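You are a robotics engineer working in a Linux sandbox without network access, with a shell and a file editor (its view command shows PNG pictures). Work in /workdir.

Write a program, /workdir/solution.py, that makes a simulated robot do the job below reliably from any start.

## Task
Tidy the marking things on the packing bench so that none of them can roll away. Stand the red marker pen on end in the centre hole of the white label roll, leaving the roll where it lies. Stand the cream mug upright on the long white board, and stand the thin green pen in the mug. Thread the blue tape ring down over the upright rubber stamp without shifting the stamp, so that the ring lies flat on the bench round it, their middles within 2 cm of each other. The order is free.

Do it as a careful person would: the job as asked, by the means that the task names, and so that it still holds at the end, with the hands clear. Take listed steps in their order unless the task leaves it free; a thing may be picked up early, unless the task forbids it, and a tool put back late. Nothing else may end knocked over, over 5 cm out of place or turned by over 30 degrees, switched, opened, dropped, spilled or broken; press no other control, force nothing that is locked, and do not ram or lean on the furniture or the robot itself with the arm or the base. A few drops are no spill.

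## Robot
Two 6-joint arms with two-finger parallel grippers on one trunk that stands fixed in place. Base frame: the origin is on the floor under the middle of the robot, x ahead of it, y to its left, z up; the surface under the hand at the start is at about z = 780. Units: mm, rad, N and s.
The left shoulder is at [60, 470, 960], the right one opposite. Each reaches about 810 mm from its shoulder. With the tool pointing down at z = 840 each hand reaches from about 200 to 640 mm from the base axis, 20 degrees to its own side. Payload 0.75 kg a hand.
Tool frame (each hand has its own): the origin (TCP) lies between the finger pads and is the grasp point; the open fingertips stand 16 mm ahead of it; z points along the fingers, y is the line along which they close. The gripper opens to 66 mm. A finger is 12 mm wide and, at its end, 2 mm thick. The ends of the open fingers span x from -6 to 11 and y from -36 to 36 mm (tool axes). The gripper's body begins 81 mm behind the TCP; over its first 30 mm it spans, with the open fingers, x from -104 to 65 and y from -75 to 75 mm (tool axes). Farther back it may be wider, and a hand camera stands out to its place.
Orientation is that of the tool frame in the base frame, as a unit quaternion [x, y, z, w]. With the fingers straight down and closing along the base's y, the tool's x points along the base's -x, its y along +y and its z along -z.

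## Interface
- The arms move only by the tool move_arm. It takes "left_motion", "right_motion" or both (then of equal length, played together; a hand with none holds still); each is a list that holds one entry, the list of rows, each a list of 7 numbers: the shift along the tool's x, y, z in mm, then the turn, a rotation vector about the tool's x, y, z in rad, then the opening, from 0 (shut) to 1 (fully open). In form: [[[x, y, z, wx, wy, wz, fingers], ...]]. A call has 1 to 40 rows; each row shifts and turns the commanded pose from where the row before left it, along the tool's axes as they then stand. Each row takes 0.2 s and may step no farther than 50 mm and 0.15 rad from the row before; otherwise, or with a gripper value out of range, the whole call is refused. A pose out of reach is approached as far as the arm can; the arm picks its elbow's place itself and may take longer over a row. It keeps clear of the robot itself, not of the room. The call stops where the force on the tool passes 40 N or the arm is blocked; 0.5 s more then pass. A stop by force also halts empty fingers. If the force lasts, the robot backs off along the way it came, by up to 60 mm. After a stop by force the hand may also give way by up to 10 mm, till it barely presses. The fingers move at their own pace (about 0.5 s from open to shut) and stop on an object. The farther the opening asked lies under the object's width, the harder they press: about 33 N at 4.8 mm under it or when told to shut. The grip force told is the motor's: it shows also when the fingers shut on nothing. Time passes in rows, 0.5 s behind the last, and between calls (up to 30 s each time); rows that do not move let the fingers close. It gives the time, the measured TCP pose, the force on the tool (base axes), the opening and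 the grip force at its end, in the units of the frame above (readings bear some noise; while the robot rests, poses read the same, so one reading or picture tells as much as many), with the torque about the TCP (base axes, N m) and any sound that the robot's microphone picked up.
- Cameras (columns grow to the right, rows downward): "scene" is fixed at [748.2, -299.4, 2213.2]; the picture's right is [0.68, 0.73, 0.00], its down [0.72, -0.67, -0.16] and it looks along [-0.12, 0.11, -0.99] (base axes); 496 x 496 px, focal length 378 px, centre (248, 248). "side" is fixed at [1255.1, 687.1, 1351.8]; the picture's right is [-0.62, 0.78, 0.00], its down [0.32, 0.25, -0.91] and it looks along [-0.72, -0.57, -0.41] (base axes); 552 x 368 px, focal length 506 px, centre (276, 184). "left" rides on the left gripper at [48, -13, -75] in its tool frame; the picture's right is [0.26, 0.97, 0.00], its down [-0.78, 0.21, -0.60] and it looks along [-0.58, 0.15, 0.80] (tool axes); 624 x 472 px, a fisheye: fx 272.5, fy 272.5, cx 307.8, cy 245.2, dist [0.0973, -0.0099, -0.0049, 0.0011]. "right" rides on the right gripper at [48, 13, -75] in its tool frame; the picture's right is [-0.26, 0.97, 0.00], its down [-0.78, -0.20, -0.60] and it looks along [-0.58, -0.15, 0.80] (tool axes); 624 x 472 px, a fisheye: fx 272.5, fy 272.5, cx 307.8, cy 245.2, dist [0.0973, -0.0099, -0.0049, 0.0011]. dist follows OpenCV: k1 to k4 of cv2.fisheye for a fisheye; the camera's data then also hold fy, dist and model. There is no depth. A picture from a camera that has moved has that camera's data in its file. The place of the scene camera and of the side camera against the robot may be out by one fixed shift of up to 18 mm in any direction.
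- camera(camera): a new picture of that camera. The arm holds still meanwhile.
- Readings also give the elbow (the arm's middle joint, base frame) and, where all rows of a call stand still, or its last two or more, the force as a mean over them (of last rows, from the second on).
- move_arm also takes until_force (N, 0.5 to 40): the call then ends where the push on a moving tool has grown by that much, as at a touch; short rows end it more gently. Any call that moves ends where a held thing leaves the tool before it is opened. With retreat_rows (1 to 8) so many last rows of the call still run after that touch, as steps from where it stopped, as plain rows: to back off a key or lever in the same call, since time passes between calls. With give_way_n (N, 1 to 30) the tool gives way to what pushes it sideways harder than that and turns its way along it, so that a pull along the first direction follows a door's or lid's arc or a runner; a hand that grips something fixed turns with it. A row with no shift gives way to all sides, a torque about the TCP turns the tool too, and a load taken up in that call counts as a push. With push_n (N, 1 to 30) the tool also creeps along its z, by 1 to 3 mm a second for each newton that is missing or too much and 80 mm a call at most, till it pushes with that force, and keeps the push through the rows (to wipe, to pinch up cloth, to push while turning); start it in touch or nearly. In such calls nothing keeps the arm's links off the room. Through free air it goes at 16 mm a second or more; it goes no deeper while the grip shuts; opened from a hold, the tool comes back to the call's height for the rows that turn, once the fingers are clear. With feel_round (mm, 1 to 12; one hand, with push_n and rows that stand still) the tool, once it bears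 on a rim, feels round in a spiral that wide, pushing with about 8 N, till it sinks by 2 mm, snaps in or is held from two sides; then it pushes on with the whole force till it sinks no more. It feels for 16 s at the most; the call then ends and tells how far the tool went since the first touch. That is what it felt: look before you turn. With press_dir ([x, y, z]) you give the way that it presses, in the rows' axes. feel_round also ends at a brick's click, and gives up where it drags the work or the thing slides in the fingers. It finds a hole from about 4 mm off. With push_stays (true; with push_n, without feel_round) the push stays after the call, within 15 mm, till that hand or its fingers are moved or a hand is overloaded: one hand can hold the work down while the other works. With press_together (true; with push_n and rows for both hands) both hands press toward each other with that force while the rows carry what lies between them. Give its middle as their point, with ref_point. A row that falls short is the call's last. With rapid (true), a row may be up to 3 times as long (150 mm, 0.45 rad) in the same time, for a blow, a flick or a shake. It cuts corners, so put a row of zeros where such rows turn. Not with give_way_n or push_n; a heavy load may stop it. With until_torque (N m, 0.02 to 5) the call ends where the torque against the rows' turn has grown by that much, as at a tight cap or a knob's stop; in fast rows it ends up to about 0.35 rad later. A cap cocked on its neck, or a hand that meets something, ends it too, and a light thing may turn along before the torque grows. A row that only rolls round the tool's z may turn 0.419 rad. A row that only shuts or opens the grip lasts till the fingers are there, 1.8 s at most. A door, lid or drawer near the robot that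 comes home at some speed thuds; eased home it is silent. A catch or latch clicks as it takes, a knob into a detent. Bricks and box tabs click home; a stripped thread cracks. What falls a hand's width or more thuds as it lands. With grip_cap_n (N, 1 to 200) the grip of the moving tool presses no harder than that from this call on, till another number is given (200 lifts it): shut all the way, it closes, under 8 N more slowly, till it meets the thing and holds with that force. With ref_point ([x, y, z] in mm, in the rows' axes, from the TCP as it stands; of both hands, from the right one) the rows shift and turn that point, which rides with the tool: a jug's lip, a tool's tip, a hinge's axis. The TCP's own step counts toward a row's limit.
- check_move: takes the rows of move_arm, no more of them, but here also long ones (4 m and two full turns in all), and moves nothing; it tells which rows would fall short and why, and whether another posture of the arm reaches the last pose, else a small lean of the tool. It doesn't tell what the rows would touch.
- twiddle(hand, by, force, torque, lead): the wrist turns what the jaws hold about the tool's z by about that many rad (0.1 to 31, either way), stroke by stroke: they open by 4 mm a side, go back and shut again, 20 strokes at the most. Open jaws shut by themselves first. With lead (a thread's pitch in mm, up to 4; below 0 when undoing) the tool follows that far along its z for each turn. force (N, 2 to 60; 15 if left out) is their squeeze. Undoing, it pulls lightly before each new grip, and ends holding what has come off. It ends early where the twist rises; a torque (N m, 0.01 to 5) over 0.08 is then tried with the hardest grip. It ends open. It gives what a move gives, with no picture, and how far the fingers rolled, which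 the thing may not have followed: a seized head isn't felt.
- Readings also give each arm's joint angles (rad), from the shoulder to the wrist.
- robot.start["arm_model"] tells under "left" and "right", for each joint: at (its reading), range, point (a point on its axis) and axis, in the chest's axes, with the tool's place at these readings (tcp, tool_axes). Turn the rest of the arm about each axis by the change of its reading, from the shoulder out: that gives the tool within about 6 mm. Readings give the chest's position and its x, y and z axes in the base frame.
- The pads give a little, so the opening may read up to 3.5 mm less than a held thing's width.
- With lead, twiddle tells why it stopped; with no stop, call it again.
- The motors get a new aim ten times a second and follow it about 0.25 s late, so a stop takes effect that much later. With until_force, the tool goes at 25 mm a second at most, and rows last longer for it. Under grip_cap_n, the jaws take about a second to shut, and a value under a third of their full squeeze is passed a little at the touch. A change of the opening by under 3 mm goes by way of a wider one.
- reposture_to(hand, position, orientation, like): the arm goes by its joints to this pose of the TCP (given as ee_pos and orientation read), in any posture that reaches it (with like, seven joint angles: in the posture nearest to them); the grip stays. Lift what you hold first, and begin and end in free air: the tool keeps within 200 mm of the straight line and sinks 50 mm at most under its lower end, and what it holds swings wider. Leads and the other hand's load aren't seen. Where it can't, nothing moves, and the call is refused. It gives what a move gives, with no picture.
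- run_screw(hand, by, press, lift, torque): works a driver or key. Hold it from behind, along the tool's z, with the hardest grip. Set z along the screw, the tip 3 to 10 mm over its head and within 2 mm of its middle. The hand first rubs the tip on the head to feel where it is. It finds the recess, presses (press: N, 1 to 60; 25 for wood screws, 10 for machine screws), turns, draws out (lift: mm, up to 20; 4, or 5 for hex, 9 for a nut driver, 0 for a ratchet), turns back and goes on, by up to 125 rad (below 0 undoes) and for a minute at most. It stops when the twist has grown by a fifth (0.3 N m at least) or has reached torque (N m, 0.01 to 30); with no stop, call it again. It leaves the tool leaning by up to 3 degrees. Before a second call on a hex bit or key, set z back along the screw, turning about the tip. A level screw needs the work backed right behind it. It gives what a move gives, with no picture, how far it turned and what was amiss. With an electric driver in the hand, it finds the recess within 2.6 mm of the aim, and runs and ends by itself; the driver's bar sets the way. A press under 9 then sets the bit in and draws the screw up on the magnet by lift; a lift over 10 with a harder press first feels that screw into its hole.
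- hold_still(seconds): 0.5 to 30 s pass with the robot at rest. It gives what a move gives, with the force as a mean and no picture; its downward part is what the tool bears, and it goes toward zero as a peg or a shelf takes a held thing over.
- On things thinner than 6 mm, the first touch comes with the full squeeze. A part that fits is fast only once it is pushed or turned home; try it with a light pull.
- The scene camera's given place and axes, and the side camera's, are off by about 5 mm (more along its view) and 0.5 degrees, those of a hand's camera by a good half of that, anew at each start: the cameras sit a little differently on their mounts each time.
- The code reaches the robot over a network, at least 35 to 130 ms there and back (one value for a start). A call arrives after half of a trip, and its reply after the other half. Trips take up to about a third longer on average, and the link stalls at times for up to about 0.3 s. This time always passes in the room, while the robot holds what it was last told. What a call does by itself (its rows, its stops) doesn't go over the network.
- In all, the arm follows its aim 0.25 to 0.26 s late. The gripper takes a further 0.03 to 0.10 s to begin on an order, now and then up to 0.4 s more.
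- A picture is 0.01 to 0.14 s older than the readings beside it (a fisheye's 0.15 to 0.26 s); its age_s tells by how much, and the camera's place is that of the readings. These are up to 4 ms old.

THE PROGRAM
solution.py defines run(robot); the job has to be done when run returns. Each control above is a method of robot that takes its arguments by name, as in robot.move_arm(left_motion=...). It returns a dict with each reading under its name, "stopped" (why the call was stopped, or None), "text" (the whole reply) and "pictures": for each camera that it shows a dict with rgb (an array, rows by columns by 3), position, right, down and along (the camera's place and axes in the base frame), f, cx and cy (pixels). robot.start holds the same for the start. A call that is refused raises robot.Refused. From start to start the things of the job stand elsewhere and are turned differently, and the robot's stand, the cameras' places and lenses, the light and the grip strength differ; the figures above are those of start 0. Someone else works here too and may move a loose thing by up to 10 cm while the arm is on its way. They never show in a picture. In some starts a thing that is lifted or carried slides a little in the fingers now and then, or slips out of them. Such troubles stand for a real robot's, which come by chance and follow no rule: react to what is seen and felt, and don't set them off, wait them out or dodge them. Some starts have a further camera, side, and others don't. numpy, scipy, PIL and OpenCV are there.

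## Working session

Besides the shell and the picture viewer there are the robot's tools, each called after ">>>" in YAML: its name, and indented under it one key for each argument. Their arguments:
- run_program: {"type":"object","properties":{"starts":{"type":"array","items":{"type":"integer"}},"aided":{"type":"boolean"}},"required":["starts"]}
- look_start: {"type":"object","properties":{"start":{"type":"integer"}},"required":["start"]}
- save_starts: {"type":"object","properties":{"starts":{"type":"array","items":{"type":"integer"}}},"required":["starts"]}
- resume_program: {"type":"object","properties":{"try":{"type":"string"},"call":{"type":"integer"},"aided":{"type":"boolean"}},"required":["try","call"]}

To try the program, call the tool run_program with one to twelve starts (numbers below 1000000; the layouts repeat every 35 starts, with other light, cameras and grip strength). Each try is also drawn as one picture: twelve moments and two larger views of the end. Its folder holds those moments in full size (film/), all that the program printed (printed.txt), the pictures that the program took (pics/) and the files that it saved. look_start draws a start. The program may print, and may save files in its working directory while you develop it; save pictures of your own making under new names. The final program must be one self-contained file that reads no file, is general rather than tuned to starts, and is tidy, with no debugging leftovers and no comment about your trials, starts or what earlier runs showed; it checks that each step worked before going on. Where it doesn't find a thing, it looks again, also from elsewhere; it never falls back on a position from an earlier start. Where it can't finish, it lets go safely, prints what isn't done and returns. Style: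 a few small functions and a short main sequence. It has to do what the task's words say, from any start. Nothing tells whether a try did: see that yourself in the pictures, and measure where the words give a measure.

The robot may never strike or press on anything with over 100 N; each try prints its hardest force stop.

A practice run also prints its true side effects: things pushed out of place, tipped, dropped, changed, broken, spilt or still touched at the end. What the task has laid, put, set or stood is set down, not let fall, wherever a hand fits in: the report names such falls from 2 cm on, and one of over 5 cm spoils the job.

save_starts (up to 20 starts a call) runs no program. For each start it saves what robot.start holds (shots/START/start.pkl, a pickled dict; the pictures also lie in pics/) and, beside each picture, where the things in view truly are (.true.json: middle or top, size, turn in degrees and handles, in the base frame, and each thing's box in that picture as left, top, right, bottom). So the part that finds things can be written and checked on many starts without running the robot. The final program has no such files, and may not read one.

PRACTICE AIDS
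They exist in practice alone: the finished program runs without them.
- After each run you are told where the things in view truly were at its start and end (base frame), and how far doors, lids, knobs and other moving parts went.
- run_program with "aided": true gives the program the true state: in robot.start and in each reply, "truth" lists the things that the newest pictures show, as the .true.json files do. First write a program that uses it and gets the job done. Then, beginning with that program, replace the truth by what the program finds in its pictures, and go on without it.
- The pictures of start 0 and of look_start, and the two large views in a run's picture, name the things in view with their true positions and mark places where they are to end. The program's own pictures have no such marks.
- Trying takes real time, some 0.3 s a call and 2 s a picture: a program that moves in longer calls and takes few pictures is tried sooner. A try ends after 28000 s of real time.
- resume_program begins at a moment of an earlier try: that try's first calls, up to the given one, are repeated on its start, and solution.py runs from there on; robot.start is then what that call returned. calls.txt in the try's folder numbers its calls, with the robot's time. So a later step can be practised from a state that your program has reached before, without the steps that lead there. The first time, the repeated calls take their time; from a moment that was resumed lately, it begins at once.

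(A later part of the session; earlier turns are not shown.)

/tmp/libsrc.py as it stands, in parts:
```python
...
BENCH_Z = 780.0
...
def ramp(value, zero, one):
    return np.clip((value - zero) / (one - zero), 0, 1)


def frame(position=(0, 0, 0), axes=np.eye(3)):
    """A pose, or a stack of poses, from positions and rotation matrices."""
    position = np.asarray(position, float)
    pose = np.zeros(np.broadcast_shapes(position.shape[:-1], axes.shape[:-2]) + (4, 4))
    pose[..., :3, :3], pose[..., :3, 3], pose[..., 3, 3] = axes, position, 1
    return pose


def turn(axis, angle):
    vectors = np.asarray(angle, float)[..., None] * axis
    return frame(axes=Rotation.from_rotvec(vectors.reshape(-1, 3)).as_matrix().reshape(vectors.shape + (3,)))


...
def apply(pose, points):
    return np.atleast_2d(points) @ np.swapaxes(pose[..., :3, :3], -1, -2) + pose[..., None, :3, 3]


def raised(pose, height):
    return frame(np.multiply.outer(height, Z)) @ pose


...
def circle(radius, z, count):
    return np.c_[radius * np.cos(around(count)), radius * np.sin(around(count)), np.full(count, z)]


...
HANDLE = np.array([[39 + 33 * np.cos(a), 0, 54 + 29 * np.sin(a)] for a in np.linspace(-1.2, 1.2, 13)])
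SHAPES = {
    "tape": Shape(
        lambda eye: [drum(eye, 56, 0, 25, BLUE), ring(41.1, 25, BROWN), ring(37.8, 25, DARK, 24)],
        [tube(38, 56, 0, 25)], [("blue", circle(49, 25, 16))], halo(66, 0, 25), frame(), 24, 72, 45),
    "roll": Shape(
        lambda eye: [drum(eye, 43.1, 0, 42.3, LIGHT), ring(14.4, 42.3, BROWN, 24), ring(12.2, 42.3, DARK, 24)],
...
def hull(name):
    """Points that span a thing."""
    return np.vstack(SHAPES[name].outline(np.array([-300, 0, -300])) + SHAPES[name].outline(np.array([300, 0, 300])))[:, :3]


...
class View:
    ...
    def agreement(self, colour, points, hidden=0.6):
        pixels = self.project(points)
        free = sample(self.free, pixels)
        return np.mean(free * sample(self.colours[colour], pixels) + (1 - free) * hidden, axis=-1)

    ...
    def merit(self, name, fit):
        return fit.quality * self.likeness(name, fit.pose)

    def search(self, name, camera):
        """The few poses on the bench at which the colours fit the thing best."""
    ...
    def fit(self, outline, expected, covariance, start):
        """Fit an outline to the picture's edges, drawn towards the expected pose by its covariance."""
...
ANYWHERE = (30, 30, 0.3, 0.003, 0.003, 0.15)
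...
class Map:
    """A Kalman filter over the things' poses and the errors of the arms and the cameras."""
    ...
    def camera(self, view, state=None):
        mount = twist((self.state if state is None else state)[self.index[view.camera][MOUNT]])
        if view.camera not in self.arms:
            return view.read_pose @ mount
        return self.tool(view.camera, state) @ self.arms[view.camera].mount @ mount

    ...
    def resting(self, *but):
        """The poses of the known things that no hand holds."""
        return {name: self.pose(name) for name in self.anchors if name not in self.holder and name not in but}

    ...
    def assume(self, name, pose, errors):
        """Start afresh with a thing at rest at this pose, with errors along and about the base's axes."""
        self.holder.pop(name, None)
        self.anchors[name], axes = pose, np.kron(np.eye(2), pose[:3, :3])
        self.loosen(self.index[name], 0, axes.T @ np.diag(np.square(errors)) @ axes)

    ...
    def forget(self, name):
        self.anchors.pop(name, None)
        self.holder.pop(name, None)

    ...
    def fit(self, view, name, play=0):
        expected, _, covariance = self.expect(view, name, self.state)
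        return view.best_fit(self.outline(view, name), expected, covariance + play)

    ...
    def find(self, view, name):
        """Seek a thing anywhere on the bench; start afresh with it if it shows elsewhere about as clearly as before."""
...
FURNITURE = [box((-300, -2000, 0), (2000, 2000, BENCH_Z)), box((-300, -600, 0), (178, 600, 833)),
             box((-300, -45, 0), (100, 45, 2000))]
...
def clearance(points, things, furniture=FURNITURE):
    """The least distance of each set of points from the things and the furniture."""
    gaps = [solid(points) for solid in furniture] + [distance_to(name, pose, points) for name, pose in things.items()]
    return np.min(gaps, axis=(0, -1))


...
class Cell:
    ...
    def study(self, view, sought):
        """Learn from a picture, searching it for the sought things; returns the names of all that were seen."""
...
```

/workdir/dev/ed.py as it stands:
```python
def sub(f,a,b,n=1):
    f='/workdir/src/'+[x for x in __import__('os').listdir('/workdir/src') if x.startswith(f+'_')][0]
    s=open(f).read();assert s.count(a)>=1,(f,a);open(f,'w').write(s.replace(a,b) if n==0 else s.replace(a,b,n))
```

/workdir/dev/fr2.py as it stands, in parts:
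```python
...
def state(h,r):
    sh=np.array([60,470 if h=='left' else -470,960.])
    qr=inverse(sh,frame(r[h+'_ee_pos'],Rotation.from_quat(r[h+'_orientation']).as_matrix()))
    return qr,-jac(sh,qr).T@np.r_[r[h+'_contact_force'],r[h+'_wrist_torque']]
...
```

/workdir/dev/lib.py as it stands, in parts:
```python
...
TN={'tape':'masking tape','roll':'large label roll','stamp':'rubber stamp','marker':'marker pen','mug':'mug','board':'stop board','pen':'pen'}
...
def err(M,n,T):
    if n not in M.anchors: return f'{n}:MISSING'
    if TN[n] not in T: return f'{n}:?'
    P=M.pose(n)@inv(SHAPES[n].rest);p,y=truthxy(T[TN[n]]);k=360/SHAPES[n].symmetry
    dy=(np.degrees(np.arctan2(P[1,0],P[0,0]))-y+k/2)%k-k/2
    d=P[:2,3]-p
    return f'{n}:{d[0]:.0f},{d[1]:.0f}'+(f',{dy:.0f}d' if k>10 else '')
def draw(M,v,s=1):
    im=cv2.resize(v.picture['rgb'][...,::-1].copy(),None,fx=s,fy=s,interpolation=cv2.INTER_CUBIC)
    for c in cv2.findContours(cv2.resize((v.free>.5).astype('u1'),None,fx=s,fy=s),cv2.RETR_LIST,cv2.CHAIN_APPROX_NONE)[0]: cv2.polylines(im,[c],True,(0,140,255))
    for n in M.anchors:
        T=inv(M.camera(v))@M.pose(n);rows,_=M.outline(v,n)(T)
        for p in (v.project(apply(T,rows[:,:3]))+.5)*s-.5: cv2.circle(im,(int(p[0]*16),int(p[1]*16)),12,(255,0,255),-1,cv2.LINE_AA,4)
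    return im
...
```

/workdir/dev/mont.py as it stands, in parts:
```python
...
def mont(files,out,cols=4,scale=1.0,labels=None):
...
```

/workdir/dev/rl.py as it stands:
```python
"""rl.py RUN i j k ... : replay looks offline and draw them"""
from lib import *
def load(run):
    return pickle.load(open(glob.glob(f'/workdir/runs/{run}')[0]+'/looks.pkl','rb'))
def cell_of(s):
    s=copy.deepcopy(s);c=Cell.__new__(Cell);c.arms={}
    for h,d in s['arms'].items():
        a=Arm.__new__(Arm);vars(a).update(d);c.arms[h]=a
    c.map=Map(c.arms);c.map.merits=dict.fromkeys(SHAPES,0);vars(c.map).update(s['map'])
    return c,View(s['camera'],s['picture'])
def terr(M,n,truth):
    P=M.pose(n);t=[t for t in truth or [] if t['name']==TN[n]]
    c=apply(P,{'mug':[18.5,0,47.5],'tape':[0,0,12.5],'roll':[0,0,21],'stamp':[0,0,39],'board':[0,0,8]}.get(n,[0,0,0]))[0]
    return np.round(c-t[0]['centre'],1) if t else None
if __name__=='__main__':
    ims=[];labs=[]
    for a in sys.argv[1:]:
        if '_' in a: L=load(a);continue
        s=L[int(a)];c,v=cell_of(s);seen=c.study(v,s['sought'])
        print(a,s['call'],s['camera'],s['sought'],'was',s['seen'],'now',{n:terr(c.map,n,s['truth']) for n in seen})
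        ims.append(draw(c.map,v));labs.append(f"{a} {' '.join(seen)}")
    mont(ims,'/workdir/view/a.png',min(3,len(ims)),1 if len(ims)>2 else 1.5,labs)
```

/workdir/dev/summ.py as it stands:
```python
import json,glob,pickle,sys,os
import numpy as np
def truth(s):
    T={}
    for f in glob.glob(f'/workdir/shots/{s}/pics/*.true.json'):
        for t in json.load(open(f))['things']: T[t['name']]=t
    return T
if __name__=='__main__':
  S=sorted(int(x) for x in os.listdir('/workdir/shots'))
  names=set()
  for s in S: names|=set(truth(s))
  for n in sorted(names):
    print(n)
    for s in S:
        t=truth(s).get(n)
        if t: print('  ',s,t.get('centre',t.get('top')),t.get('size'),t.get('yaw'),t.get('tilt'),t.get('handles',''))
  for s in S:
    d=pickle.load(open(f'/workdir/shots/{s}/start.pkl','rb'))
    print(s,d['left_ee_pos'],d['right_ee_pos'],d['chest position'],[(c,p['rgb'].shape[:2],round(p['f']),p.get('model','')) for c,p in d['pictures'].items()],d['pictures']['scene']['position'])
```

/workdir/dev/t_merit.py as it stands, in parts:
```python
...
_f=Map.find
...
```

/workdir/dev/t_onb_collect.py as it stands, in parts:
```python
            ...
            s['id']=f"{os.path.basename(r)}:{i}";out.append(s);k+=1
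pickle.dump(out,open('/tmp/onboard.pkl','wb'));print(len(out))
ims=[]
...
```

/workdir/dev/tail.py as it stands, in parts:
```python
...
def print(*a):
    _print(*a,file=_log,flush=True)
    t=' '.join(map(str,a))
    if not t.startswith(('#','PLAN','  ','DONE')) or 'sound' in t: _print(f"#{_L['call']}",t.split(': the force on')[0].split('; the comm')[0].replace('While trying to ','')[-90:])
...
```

```bash
cd /workdir && grep -n "symmetry\|\.rest\b" src/*.py | cut -c1-150; cat dev/t_merit.py dev/par.sh; ls shots | wc -l; grep -l "\.rest\b\|symmetry" dev/*.py
cat > /tmp/e.py <<'E'
from ed import sub
# shapes
sub('b','''# colours: (colour, points on the thing) for the search. border: points that show the bench, with x towards the eye.
# rest: how it lies on the bench. turns: in how many headings it is sought. symmetry: its order about z.
# berth: at this distance from the first of its coloured points there is mostly bench.
Shape = namedtuple("Shape", "outline solids colours border rest turns symmetry berth")
''','''# colours: (colour, points on the thing) for the search. border: points that show the ground, with x towards the eye.
# rests: how it lies on the bench, and how else after a fall. turns: in how many headings it is sought.
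# berth: at this distance from the first of its coloured points there is mostly ground.
Shape = namedtuple("Shape", "outline solids colours border rests turns berth ground", defaults=["bench"])
TOPPLED = [frame(39 * Z) @ turn(X, side * np.pi / 2) @ turn(Z, -side * 0.48) @ frame(-47 * Z) for side in (1, -1)]
''')
sub('b','frame(), 24, 72, 45)','[frame()], 24, 45)')
sub('b','frame(), 1, 72, 75)','[frame()], 1, 75)')
sub('b','frame(), 12, 2, 55)','[frame()], 12, 55)')
sub('b','frame(8.8 * Z) @ turn(Y, np.pi / 2), 72, 1, 30)','[frame(8.8 * Z) @ turn(Y, np.pi / 2)], 72, 30)')
sub('b','frame(), 6, 1, 100)','[frame(), *TOPPLED], 12, 100, "bench or white")')
sub('b','frame(), 48, 2, 170)','[frame()], 48, 170)')
sub('b','frame(5 * Z) @ turn(Y, np.pi / 2), 72, 1, 18)','[frame(5 * Z) @ turn(Y, np.pi / 2)], 72, 18, "bench or white")')
sub('b','("thing", np.r_','("tinted", np.r_')
# colours
sub('c','''    maps = dict(bench=bench, thing=plain, blue''','''    yellow = (g - b) / (g + 20)
    white = plain * ramp(r / light, 0.65, 0.9) * ramp(yellow - np.average(yellow, weights=green), -0.08, -0.13)
    maps = dict(bench=bench, bench_or_white=np.maximum(bench, 0.9 * white), tinted=plain - white, blue''')
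sub('b','"bench or white"','"bench_or_white"',0)
sub('c','self.agreement("bench", apply(facing','self.agreement(shape.ground, apply(facing')
sub('c','self.agreement("bench", apply(to_camera','self.agreement(shape.ground, apply(to_camera')
sub('c','def search(self, name, camera):','def search(self, name, camera, rest):')
sub('c','shape.rest','rest',0)
# map
sub('d','''LET_GO =''','''ASKEW = (15, 15, 4, 0.15, 0.15, 0.15)
LET_GO =''')
sub('d','self.arms, self.anchors, self.holder, self.merits = arms, {}, {}, {}','self.arms, self.anchors, self.holder, self.merits, self.handled = arms, {}, {}, {}, set()')
sub('d','''        self.state[self.index[name]] = 0
''','''        self.handled.add(name)
''')
sub('d','''    def drop(self, name):
        """Take a thing that has slipped out to lie somewhere on the bench below."""
        pose = self.pose(name) @ inv(SHAPES[name].rest)
        below = frame([*pose[:2, 3], BENCH_Z]) @ turn(Z, np.arctan2(pose[1, 0], pose[0, 0]))
        self.assume(name, below @ SHAPES[name].rest, ANYWHERE)
''','''    def lay(self, name, pose):
        """Take a thing to lie about here on the bench; one that has been handled may lie on top of another."""
        heights = np.arange(0, 48, 4) * (name in self.handled)
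        height = heights[np.argmax(self.room(name, raised(pose, heights)) > -1)]
        self.assume(name, raised(pose, height), ASKEW if height else ANYWHERE)

    def drop(self, name):
        """Take a thing that has slipped out to lie somewhere below."""
        rest = SHAPES[name].rests[0]
        pose = self.pose(name) @ inv(rest)
        self.lay(name, frame([*pose[:2, 3], BENCH_Z]) @ turn(Z, np.arctan2(pose[1, 0], pose[0, 0])) @ rest)
''')
sub('d','''    def loosen(self''','''    def room(self, name, poses):
        """How far a thing at these poses is from the others."""
        return clearance(apply(poses, hull(name)), self.resting(name), FURNITURE[1:])

    def loosen(self''')
sub('d','''        finds = []
        for pose in view.search(name, self.camera(view)):
''','''        finds, rests = [], SHAPES[name].rests[:None if name in self.handled else 1]
        for pose in [pose for rest in rests for pose in view.search(name, self.camera(view), rest)]:
''')
sub('d','trial.assume(name, pose, ANYWHERE)','trial.lay(name, pose)')
sub('d','''            room = clearance(apply(self.camera(view) @ fit.pose, hull(name)), self.resting(name), FURNITURE[1:])
            if fit.good and view.merit(name, fit) > 0.18 and room > -3:''','''            if fit.good and view.merit(name, fit) > 0.18 and self.room(name, self.camera(view) @ fit.pose) > -4:''')
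E
cd dev && PYTHONPATH=. python3 /tmp/e.py && sed -i 's/\.rest\b/.rests[0]/g; s/SHAPES\[n\]\.symmetry/dict(tape=72,roll=72,stamp=2,board=2).get(n,1)/' *.py
cat > t_refind.py <<'E'
"""t_refind.py name  RUN:look ... | onboard:k : forget a thing and seek it again"""
from rl import *
name=sys.argv[1];items=[]
for a in sys.argv[2:]:
    r,i=a.split(':')
    if r=='onboard': items+=pickle.load(open('/tmp/onboard.pkl','rb'))[int(i)::2]
    else:
        L=load(r)
        for j in i.split(','): s=L[int(j)];s['id']=f'{r}:{j}';items.append(s)
ims=[];labs=[];_f=Map.fit;log=[]
def f(s,view,n,*a):
    r=_f(s,view,n,*a)
    if n==name:
        P=s.camera(view)@r.pose;log.append(f"({apply(P,[0,0,47*(n=='mug')])[0].round().astype(int).tolist()} t{np.degrees(np.arccos(P[2,2])):.0f} h{np.degrees(np.arctan2(P[1,2],P[0,2])):.0f} q{r.quality:.2f} m{view.merit(n,r):.2f}{'' if r.good else '!'})".replace(', ',','))
    return r
for s in items:
    c,v=cell_of(s);c.map.forget(name);c.map.handled={name};c.study(v,[]);Map.fit=f;log.clear();t=time.process_time()
    ok=c.map.find(v,name);Map.fit=_f
    T=[t for t in s['truth'] or [] if t['name']==TN[name]]
    print(s['id'],s['camera'],f'{time.process_time()-t:.1f}s',(terr(c.map,name,s['truth']),round(float(c.map.merits[name]),2),round(np.degrees(np.arccos(c.map.pose(name)[2,2])))) if ok else 'NOT FOUND',T[0].get('tilt') if T else 'not in view',*([l for l in log if 'm0.0' not in l] if os.environ.get('V') or not ok else []))
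    ims.append(draw(c.map,v));labs.append(s['id'])
mont(ims[:12],'/workdir/view/a.png',min(4,len(ims)),.7,labs)
E
timeout 550 ./par.sh "python3 t_refind.py mug" onboard:0 onboard:1 | cut -c1-250
```

```text
src/b_shapes.py:123:# rest: how it lies on the bench. turns: in how many headings it is sought. symmetry: its order about z.
src/b_shapes.py:125:Shape = namedtuple("Shape", "outline solids colours border rest turns symmetry berth")
src/c_view.py:93:        key, pitch = apply(shape.rest, points)[0], 3 + shape.berth ** 2 / 2000
src/c_view.py:101:        poses = np.vstack([row[self.agreement(colour, apply(to_camera @ row @ shape.rest, points)) > 0.55] for row in poses])
src/c_view.py:102:        scores = np.r_[self.likeness(name, to_camera @ poses @ shape.rest)] if len(poses) else np.zeros(1)
src/c_view.py:107:            nearby = np.vstack(frame(grid(*2 * [pitch * np.arange(-2, 3) / 2], [0]))[:, None] @ best @ turn(Z, around(72)) @ shape.r
src/c_view.py:108:            rows = np.vstack(shape.outline((inv(best @ shape.rest) @ camera)[:3, 3]))
src/d_map.py:86:        pose = self.pose(name) @ inv(SHAPES[name].rest)
src/d_map.py:88:        self.assume(name, below @ SHAPES[name].rest, ANYWHERE)
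src/f_plan.py:99:    poses = frame(np.c_[x, y, 0 * x + BENCH_Z]) @ turn(Z, heading) @ SHAPES[name].rest
from lib import *
from summ import truth
_f=Map.find
def f(M,v,n):
    o=[]
    for pose in v.search(n,M.camera(v)):
        t=copy.copy(M);t.state,t.covariance,t.anchors=M.state.copy(),M.covariance.copy(),dict(M.anchors)
        t.assume(n,pose,ANYWHERE);fit=t.fit(v,n)
        if fit.good and v.merit(n,fit)>.12 and TN[n] in T:
            P=M.camera(v)@fit.pose;p,y=truthxy(T[TN[n]]);o.append((norm(P[:2,3]-p)<40,v.merit(n,fit)))
    g=max([m for k,m in o if k],default=0);b=max([m for k,m in o if not k],default=0)
    R[n].append(f'{g*100:.0f}'+(f'!{b*100:.0f}' if b else ''))
    return _f(M,v,n)
Map.find=f
for s in map(int,sys.argv[1:]):
    T=truth(s);R={n:[] for n in SHAPES};c=Cell(FakeRobot(s))
    print(s,' '.join(f"{err(c.map,n,T)} [{' '.join(R[n])}]" for n in SHAPES),flush=True)
#!/bin/bash
# par.sh "cmd" items... : split over two processes
c="$1";shift;n=$#;h=$(( (n+1)/2 ))
timeout 570 $c "${@:1:$h}" > /tmp/p1.txt 2>&1 &
timeout 570 $c "${@:$((h+1))}" > /tmp/p2.txt 2>&1; wait; cat /tmp/p1.txt /tmp/p2.txt
40
dev/dbg.py
dev/lib.py
dev/t_cover.py
dev/t_diag.py
dev/t_plan.py
024_start36:12 left 6.0s (array([14.3, 19.5, -2.3]), 0.4, 1) 0
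024_start42:11 left 5.9s (array([48.2, -7.3,  0.1]), 0.55, 2) 0
024_start44:9 left 5.9s (array([ 0.3,  2.8, -0.1]), 0.55, 3) 0
024_start46:17 left 6.2s (array([ -3.2, -30.3,   1.6]), 0.51, 2) 0
024_start48:12 left 6.1s (array([22.2, 10.2, -3.4]), 0.38, 1) 0
026_start44:10 left 6.0s (array([-12.5,   6.4,  -0.8]), 0.63, 3) 0
026_start51:11 left 6.2s NOT FOUND 0 ([621,119,835] t0 h161 q0.73 m0.49) ([621,119,837] t1 h142 q0.67 m0.29) ([621,119,835] t1 h120 q0.68 m0.46) ([623,120,835] t94 h160 q0.49 m0.31!) ([644,126,832] t86 h91 q0.58 m0.19) ([818,353,819] t90 h-106 q0.36 
026_start53:10 left 6.3s (array([-3.1, 31.1, -0.9]), 0.46, 2) 0
026_start72:20 left 6.0s (array([ 5.1, 19.5, -2. ]), 0.5, 3) 0
027_start46:14 left 4.4s (array([-14.5, -18.8,   3.3]), 0.5, 2) 0
027_start50:10 left 4.7s (array([ 4.5,  4.9, -2.7]), 0.54, 2) 0
027_start71:10 left 4.7s (array([-5.5, -2.3,  3. ]), 0.66, 2) 0
027_start74:11 left 6.2s (array([ -3.6, -23.7,   0.7]), 0.48, 2) 0
027_start76:10 left 6.4s (array([1.7, 6.8, 2. ]), 0.63, 2) 0
028_start70:10 left 6.6s (array([-27.8,  -9. ,  -3.5]), 0.45, 2) 0
028_start78:10 left 6.5s (array([ 2.6, -1.4, -0.1]), 0.62, 2) 0
028_start81:10 left 6.7s (array([-18.3,  37.9,   0.7]), 0.5, 2) 0
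028_start83:10 left 6.6s (array([-0.5, -6.6,  1.2]), 0.57, 2) 0
028_start85:11 left 4.3s (array([-1.7,  8.2, -0.3]), 0.44, 2) 0
028_start87:11 left 4.1s (array([-6.3, 30. ,  1.3]), 0.46, 2) 0
029_start107:19 left 5.2s (array([-3.2,  5.5, -1.3]), 0.53, 2) 0
029_start111:16 left 4.6s (array([18. , 25.1,  1.6]), 0.52, 2) 0
024_start41:11 left 6.2s (array([2.4, 5.7, 2.2]), 0.69, 2) 0
024_start43:15 left 6.3s (array([-18.1,  26.3,  -1.8]), 0.6, 2) 0
024_start45:11 left 5.6s (array([-1. ,  0.5,  3.4]), 0.49, 2) 0
024_start47:15 left 5.0s (array([ 3.6, -3.5, -3.5]), 0.53, 1) 1
024_start49:11 left 4.7s (array([-2.9, -4.3,  3.7]), 0.63, 2) 0
026_start50:10 left 6.1s (array([-34.5,  -1.3,  -0.9]), 0.49, 2) 0
026_start52:10 left 5.0s (array([ -3.9, -18.3,   0.2]), 0.68, 2) 0
026_start54:10 left 4.5s NOT FOUND 0 ([671,87,845] t2 h136 q0.59 m0.34!) ([677,88,840] t6 h-104 q0.35 m0.19!) ([754,81,825] t105 h-141 q0.39 m0.12!) ([811,391,820] t93 h177 q0.33 m0.17!) ([812,392,819] t90 h-180 q0.35 m0.19!)
026_start79:10 left 5.0s (array([-5.6, 38.6, -0.7]), 0.54, 2) 0
027_start49:10 left 4.7s (array([-0.6, 28.5,  1.6]), 0.69, 2) 0
027_start70:16 left 4.4s NOT FOUND 0 ([612,74,838] t3 h-62 q0.65 m0.38) ([612,74,837] t3 h-58 q0.57 m0.21!) ([617,71,834] t6 h157 q0.57 m0.39!) ([612,76,844] t87 h145 q0.49 m0.36!) ([616,98,841] t88 h125 q0.43 m0.15!) ([618,72,836] t91 h145 q0.41 m0.
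027_start73:14 left 5.0s (array([19.9, 16.1,  1.9]), 0.63, 2) 1
027_start75:10 left 4.6s (array([14.2, 31.5, -0.7]), 0.44, 2) 0
027_start9:10 left 6.0s (array([ -4.5, -18.3,   1.1]), 0.62, 2) 0
028_start77:19 left 5.8s (array([12.4,  0.8,  0.4]), 0.67, 2) 0
028_start80:16 left 5.9s (array([-21.2,  25.3,   2.8]), 0.44, 2) 0
028_start82:11 left 4.8s (array([ 51.6, -24.9, -12.7]), 0.22, 79) 1
028_start84:17 left 4.6s (array([36.4,  8. ,  1.1]), 0.47, 2) 0
028_start86:15 left 5.6s (array([ 1.9, -1.6,  1.8]), 0.58, 2) 0
028_start88:10 left 5.7s (array([ 4.5, -0.9,  0.5]), 0.48, 1) 0
029_start110:8 left 4.4s (array([ 7.5, 32.5,  1.1]), 0.47, 2) 0
```

```bash
cd /workdir/dev && cat > /tmp/e.py <<'E'
from ed import sub
sub('b','''        [("cream", np.r_[circle(36, 94, 12), HANDLE[3:12]]), ("tinted", np.r_[circle(22, 94, 4), circle(28, 10, 8)])],''',
'''        [("cream", np.r_[circle(36, 94, 12), HANDLE[3:12]]), ("tinted", np.r_[circle(22, 94, 4), circle(28, 10, 8), HANDLE[3:12]])],''')
sub('d','''            if fit.good and view.merit(name, fit) > 0.18 and self.room(name, self.camera(view) @ fit.pose) > -4:''',
'''            has_room = name in self.handled or self.room(name, self.camera(view) @ fit.pose) > -3
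            if fit.good and has_room and view.merit(name, fit) > 0.18:''')
E
PYTHONPATH=. python3 /tmp/e.py; timeout 550 ./par.sh "python3 t_refind.py mug" onboard:0 onboard:1 | cut -c1-150 | sed 's/array//; s/ left//' | awk '{printf "%s | ", $0} NR%2==0{print ""}'
```

```text
024_start36:12 6.0s (([16.5,  5.5, -2.3]), 0.32, 1) 0 | 024_start42:11 5.6s (([ 42.1, -14.4,   1.6]), 0.55, 2) 0 | 
024_start44:9 5.6s (([ 10.1, -15.5,   0.8]), 0.57, 3) 0 | 024_start46:17 5.9s (([-32.5, -12.3,   0.4]), 0.39, 2) 0 | 
024_start48:12 6.1s (([ 5.7, -0.7, -2.7]), 0.38, 1) 0 | 026_start44:10 5.8s (([  1.3, -16.7,   2.6]), 0.7, 2) 0 | 
026_start51:11 5.5s (([ 6.2, -5.5, -6.4]), 0.44, 1) 0 | 026_start53:10 5.1s (([11.4,  1.8, -0.7]), 0.25, 2) 0 | 
026_start72:20 5.6s (([-1.1,  5.4, -2.2]), 0.34, 2) 0 | 027_start46:14 5.9s (([-3.1, -8.3, -2.8]), 0.34, 2) 0 | 
027_start50:10 5.3s (([ 3. , -7.7, -0.6]), 0.4, 2) 0 | 027_start71:10 5.6s (([-5.4, -2.2,  2.9]), 0.65, 2) 0 | 
027_start74:11 5.7s (([  0.9, -15.8,  -2.2]), 0.35, 1) 0 | 027_start76:10 5.4s (([-6.7, -9.2,  2.2]), 0.41, 2) 0 | 
028_start70:10 5.7s (([ -3.2, -12.8,  -4.5]), 0.32, 3) 0 | 028_start78:10 5.1s (([-21.7, -14. ,  -1. ]), 0.46, 2) 0 | 
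028_start81:10 4.6s (([-2.2,  6.5,  1.7]), 0.43, 2) 0 | 028_start83:10 6.7s (([ -0.9, -37. ,   1.4]), 0.5, 2) 0 | 
028_start85:11 6.6s (([-1.7,  8.2, -0.3]), 0.35, 2) 0 | 028_start87:11 5.1s (([19. ,  3.4,  1.5]), 0.37, 2) 0 | 
029_start107:19 5.0s (([26.8,  3.1,  0.3]), 0.55, 2) 0 | 029_start111:16 4.9s (([22.6, 12.6,  1.6]), 0.44, 2) 0 | 
024_start41:11 6.0s (([-1.2, -2.3,  2.5]), 0.56, 2) 0 | 024_start43:15 6.0s (([13.4,  6.9, -0.4]), 0.37, 2) 0 | 
024_start45:11 4.6s (([ 6.2, -0.9, -2.3]), 0.34, 2) 0 | 024_start47:15 4.5s (([ 6.3, -2.2, -4.1]), 0.42, 1) 1 | 
024_start49:11 7.5s (([ 0.1, -3.3,  4.4]), 0.67, 2) 0 | 026_start50:10 7.5s (([ 3.1,  3.5, -2.1]), 0.41, 2) 0 | 
026_start52:10 6.0s (([ -3.9, -18.3,   0.2]), 0.67, 2) 0 | 026_start54:10 5.8s NOT FOUND 0 ([671,87,845] t2 h140 q0.58 m0.28!) ([670,87,845] t2 h142 q0.57 m0.17!) ([745,75,820] t104 h-103 q0.38 m0.14!) ([ | 
026_start79:10 5.9s (([-13.3,  21.8,  -0.5]), 0.37, 2) 0 | 027_start49:10 6.3s (([13.3, -3.3,  3.9]), 0.4, 2) 0 | 
027_start70:16 5.2s (([-1.8, -8. , -5.5]), 0.32, 3) 0 | 027_start73:14 4.9s (([17.3,  5.7,  2.4]), 0.43, 2) 1 | 
027_start75:10 5.7s (([16.7, 23.8, -0.2]), 0.32, 2) 0 | 027_start9:10 6.0s (([ 3.3, -5.7,  1.3]), 0.62, 2) 0 | 
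028_start77:19 4.9s (([ 43.2, -14.5,   0.9]), 0.64, 2) 0 | 028_start80:16 4.6s (([1. , 5.4, 4.4]), 0.44, 2) 0 | 
028_start82:11 6.3s (([  7.9, -17.8,  -6.6]), 0.29, 1) 1 | 028_start84:17 6.4s (([ 3.2, -6.4, -0. ]), 0.48, 2) 0 | 
028_start86:15 5.7s (([1.7, 0.4, 2.1]), 0.57, 2) 0 | 028_start88:10 4.5s (([ 8.4, 23.5,  2.8]), 0.49, 1) 0 | 
029_start110:8 4.4s (([ 9.5, 10.4,  1.6]), 0.38, 2) 0 | 
```

```bash
cd /workdir/dev && for r in 029_start105 029_start106 029_start109 029_start112 029_start108 013_start14; do echo $r $(awk '/FORCED|left the tool/{f=1} f' ../runs/$r/log.txt | grep -o "LOOK[0-9]* [a-z]*" | head -14 | sed 's/LOOK//; s/ \(.\).*/\1/'); done
```

```text
029_start105 12l 13l 14l 15s 16l 17s 18l 19s 20l 21s 22l 23s 24l 25s
029_start106 8l 9l 10l 11s 12l 13s 14l 15s 16l 17s 18l 19s 20l 21s
029_start109 8l 9l 10l 11s 12l 13s 14l 15s 16l 17s 18l 19s 20l 21s
029_start112 8l 9l 10l 11s 12l 13s 14s 15l 16s 17l 18s 19l 20s 21l
029_start108 11l 12l 13l 14s 15l 16s 17l 18s 19l 20s 21l 22s 23l 24s
013_start14 8l 9l 10l 11s 12l 13s 14l 15s 16l 17s 18l 19s 20l 21s
```

```bash
cd /workdir/dev && V=1 timeout 550 python3 t_refind.py mug 029_start105:12,15,24 029_start106:8,11 029_start109:8,11 029_start112:8,10 029_start108:11,12 013_start14:8 029_start108:14 013_start14:11,14 029_start112:11| cut -c1-330
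```

```text
029_start105:12 left 6.4s (array([-0.8, -0.3, -0.5]), 0.26, 90) 88 ([599,217,827] t0 h-149 q0.21 m0.11!) ([764,295,826] t0 h24 q0.22 m0.10!) ([588,231,819] t90 h-91 q0.77 m0.26) ([809,293,820] t90 h-105 q0.32 m0.10!)
029_start105:15 scene 6.0s (array([ 1.6, -3.7, -0.5]), 0.2, 90) 88 ([593,217,827] t0 h22 q0.47 m0.17!) ([603,221,819] t90 h55 q0.50 m0.11!) ([590,227,820] t90 h91 q0.97 m0.20) ([683,204,817] t94 h-157 q0.58 m0.11)
029_start105:24 left 6.1s NOT FOUND 88 ([600,220,827] t1 h-80 q0.33 m0.10!) ([600,220,827] t1 h-71 q0.33 m0.10!) ([612,195,820] t90 h-156 q0.34 m0.12!)
029_start106:8 left 5.2s NOT FOUND 89 ([943,-69,815] t90 h-15 q0.60 m0.15) ([955,72,816] t90 h-13 q0.63 m0.16)
029_start106:11 scene 4.7s NOT FOUND 89 ([778,189,842] t3 h-68 q0.31 m0.11!) ([901,445,826] t0 h1 q0.51 m0.18!) ([545,249,832] t94 h-168 q0.63 m0.12) ([668,228,823] t100 h107 q0.53 m0.14!) ([541,259,819] t90 h27 q0.70 m0.16) ([857,438,819] t90 h-180 q0.61 m0.13)
029_start109:8 left 5.1s NOT FOUND 89 ([799,0,827] t0 h54 q0.41 m0.12!) ([838,446,818] t90 h-109 q0.36 m0.17!) ([923,70,816] t90 h-2 q0.56 m0.19!) ([952,66,819] t90 h-14 q0.62 m0.16)
029_start109:11 scene 3.9s NOT FOUND 89 ([626,200,839] t4 h171 q0.51 m0.22!) ([629,213,843] t1 h-93 q0.51 m0.20!) ([884,426,827] t0 h178 q0.38 m0.15!) ([533,372,847] t68 h42 q0.60 m0.10) ([654,236,832] t93 h136 q0.49 m0.14!) ([940,-64,820] t90 h-1 q0.66 m0.11) ([641,247,835] t88 h-12 q0.67 m0.10) ([631,220,829] t99 h79 q0.48 m0.
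029_start112:8 left 4.8s NOT FOUND 89 ([656,396,826] t0 h-72 q0.38 m0.11!) ([626,484,819] t90 h119 q0.94 m0.14)
029_start112:10 left 4.5s NOT FOUND 89 ([976,36,817] t90 h178 q0.59 m0.12!) ([827,419,837] t77 h-128 q0.42 m0.18!) ([961,-32,820] t90 h74 q0.58 m0.12!) ([958,-125,818] t90 h37 q0.52 m0.12!) ([868,396,826] t98 h180 q0.30 m0.11!)
029_start108:11 left 4.3s NOT FOUND 27 ([524,292,839] t13 h-175 q0.43 m0.14!) ([527,291,834] t8 h-173 q0.50 m0.16!) ([658,353,819] t90 h4 q0.44 m0.13!) ([512,273,838] t75 h-2 q0.49 m0.20!) ([509,281,813] t110 h16 q0.50 m0.11!) ([659,352,818] t90 h-176 q0.36 m0.13!) ([514,299,841] t76 h-42 q0.41 m0.12!)
029_start108:12 left 5.2s (array([ 86. ,  67.6, -33.5]), 0.21, 93) 27 ([519,287,841] t16 h-159 q0.40 m0.18!) ([488,154,859] t88 h7 q0.39 m0.12!) ([514,221,814] t111 h142 q0.38 m0.16!) ([598,362,818] t93 h3 q0.64 m0.21) ([530,251,833] t91 h9 q0.37 m0.16!)
013_start14:8 left 4.0s NOT FOUND 89 ([741,663,827] t0 h-68 q0.48 m0.14!) ([735,661,828] t0 h165 q0.50 m0.15!) ([623,282,840] t84 h-4 q0.52 m0.10!)
029_start108:14 scene 3.6s (array([  4.7,  28.9, -23.8]), 0.31, 92) 27 ([515,284,844] t24 h-168 q0.85 m0.27) ([521,300,827] t0 h-164 q0.44 m0.12!) ([520,298,827] t0 h-135 q0.44 m0.15!) ([509,297,828] t92 h-39 q0.77 m0.31) ([506,303,819] t90 h-39 q0.71 m0.17) ([499,206,823] t93 h-1 q0.45 m0.11!) ([507,323,819] t90 h-150 q0.38 m0.
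013_start14:11 scene 4.1s NOT FOUND 89 ([479,321,827] t0 h61 q0.51 m0.24!) ([478,317,827] t0 h36 q0.45 m0.18!) ([480,334,819] t90 h-102 q0.50 m0.12!) ([958,-178,820] t90 h79 q0.62 m0.12) ([477,327,819] t90 h76 q0.62 m0.17) ([495,340,819] t90 h157 q0.90 m0.12)
013_start14:14 left 4.0s (array([ 1.1,  1.5, -0.6]), 0.28, 90) 89 ([480,323,826] t0 h-120 q0.35 m0.12!) ([497,324,818] t90 h-167 q0.34 m0.12!) ([493,344,818] t90 h-25 q0.75 m0.28)
029_start112:11 scene 5.1s (array([ 47.8, -87.6,  13.4]), 0.19, 89) 89 ([646,370,843] t16 h-81 q0.54 m0.17!) ([655,377,835] t89 h-2 q0.68 m0.19) ([930,383,819] t90 h179 q0.39 m0.10!)
```

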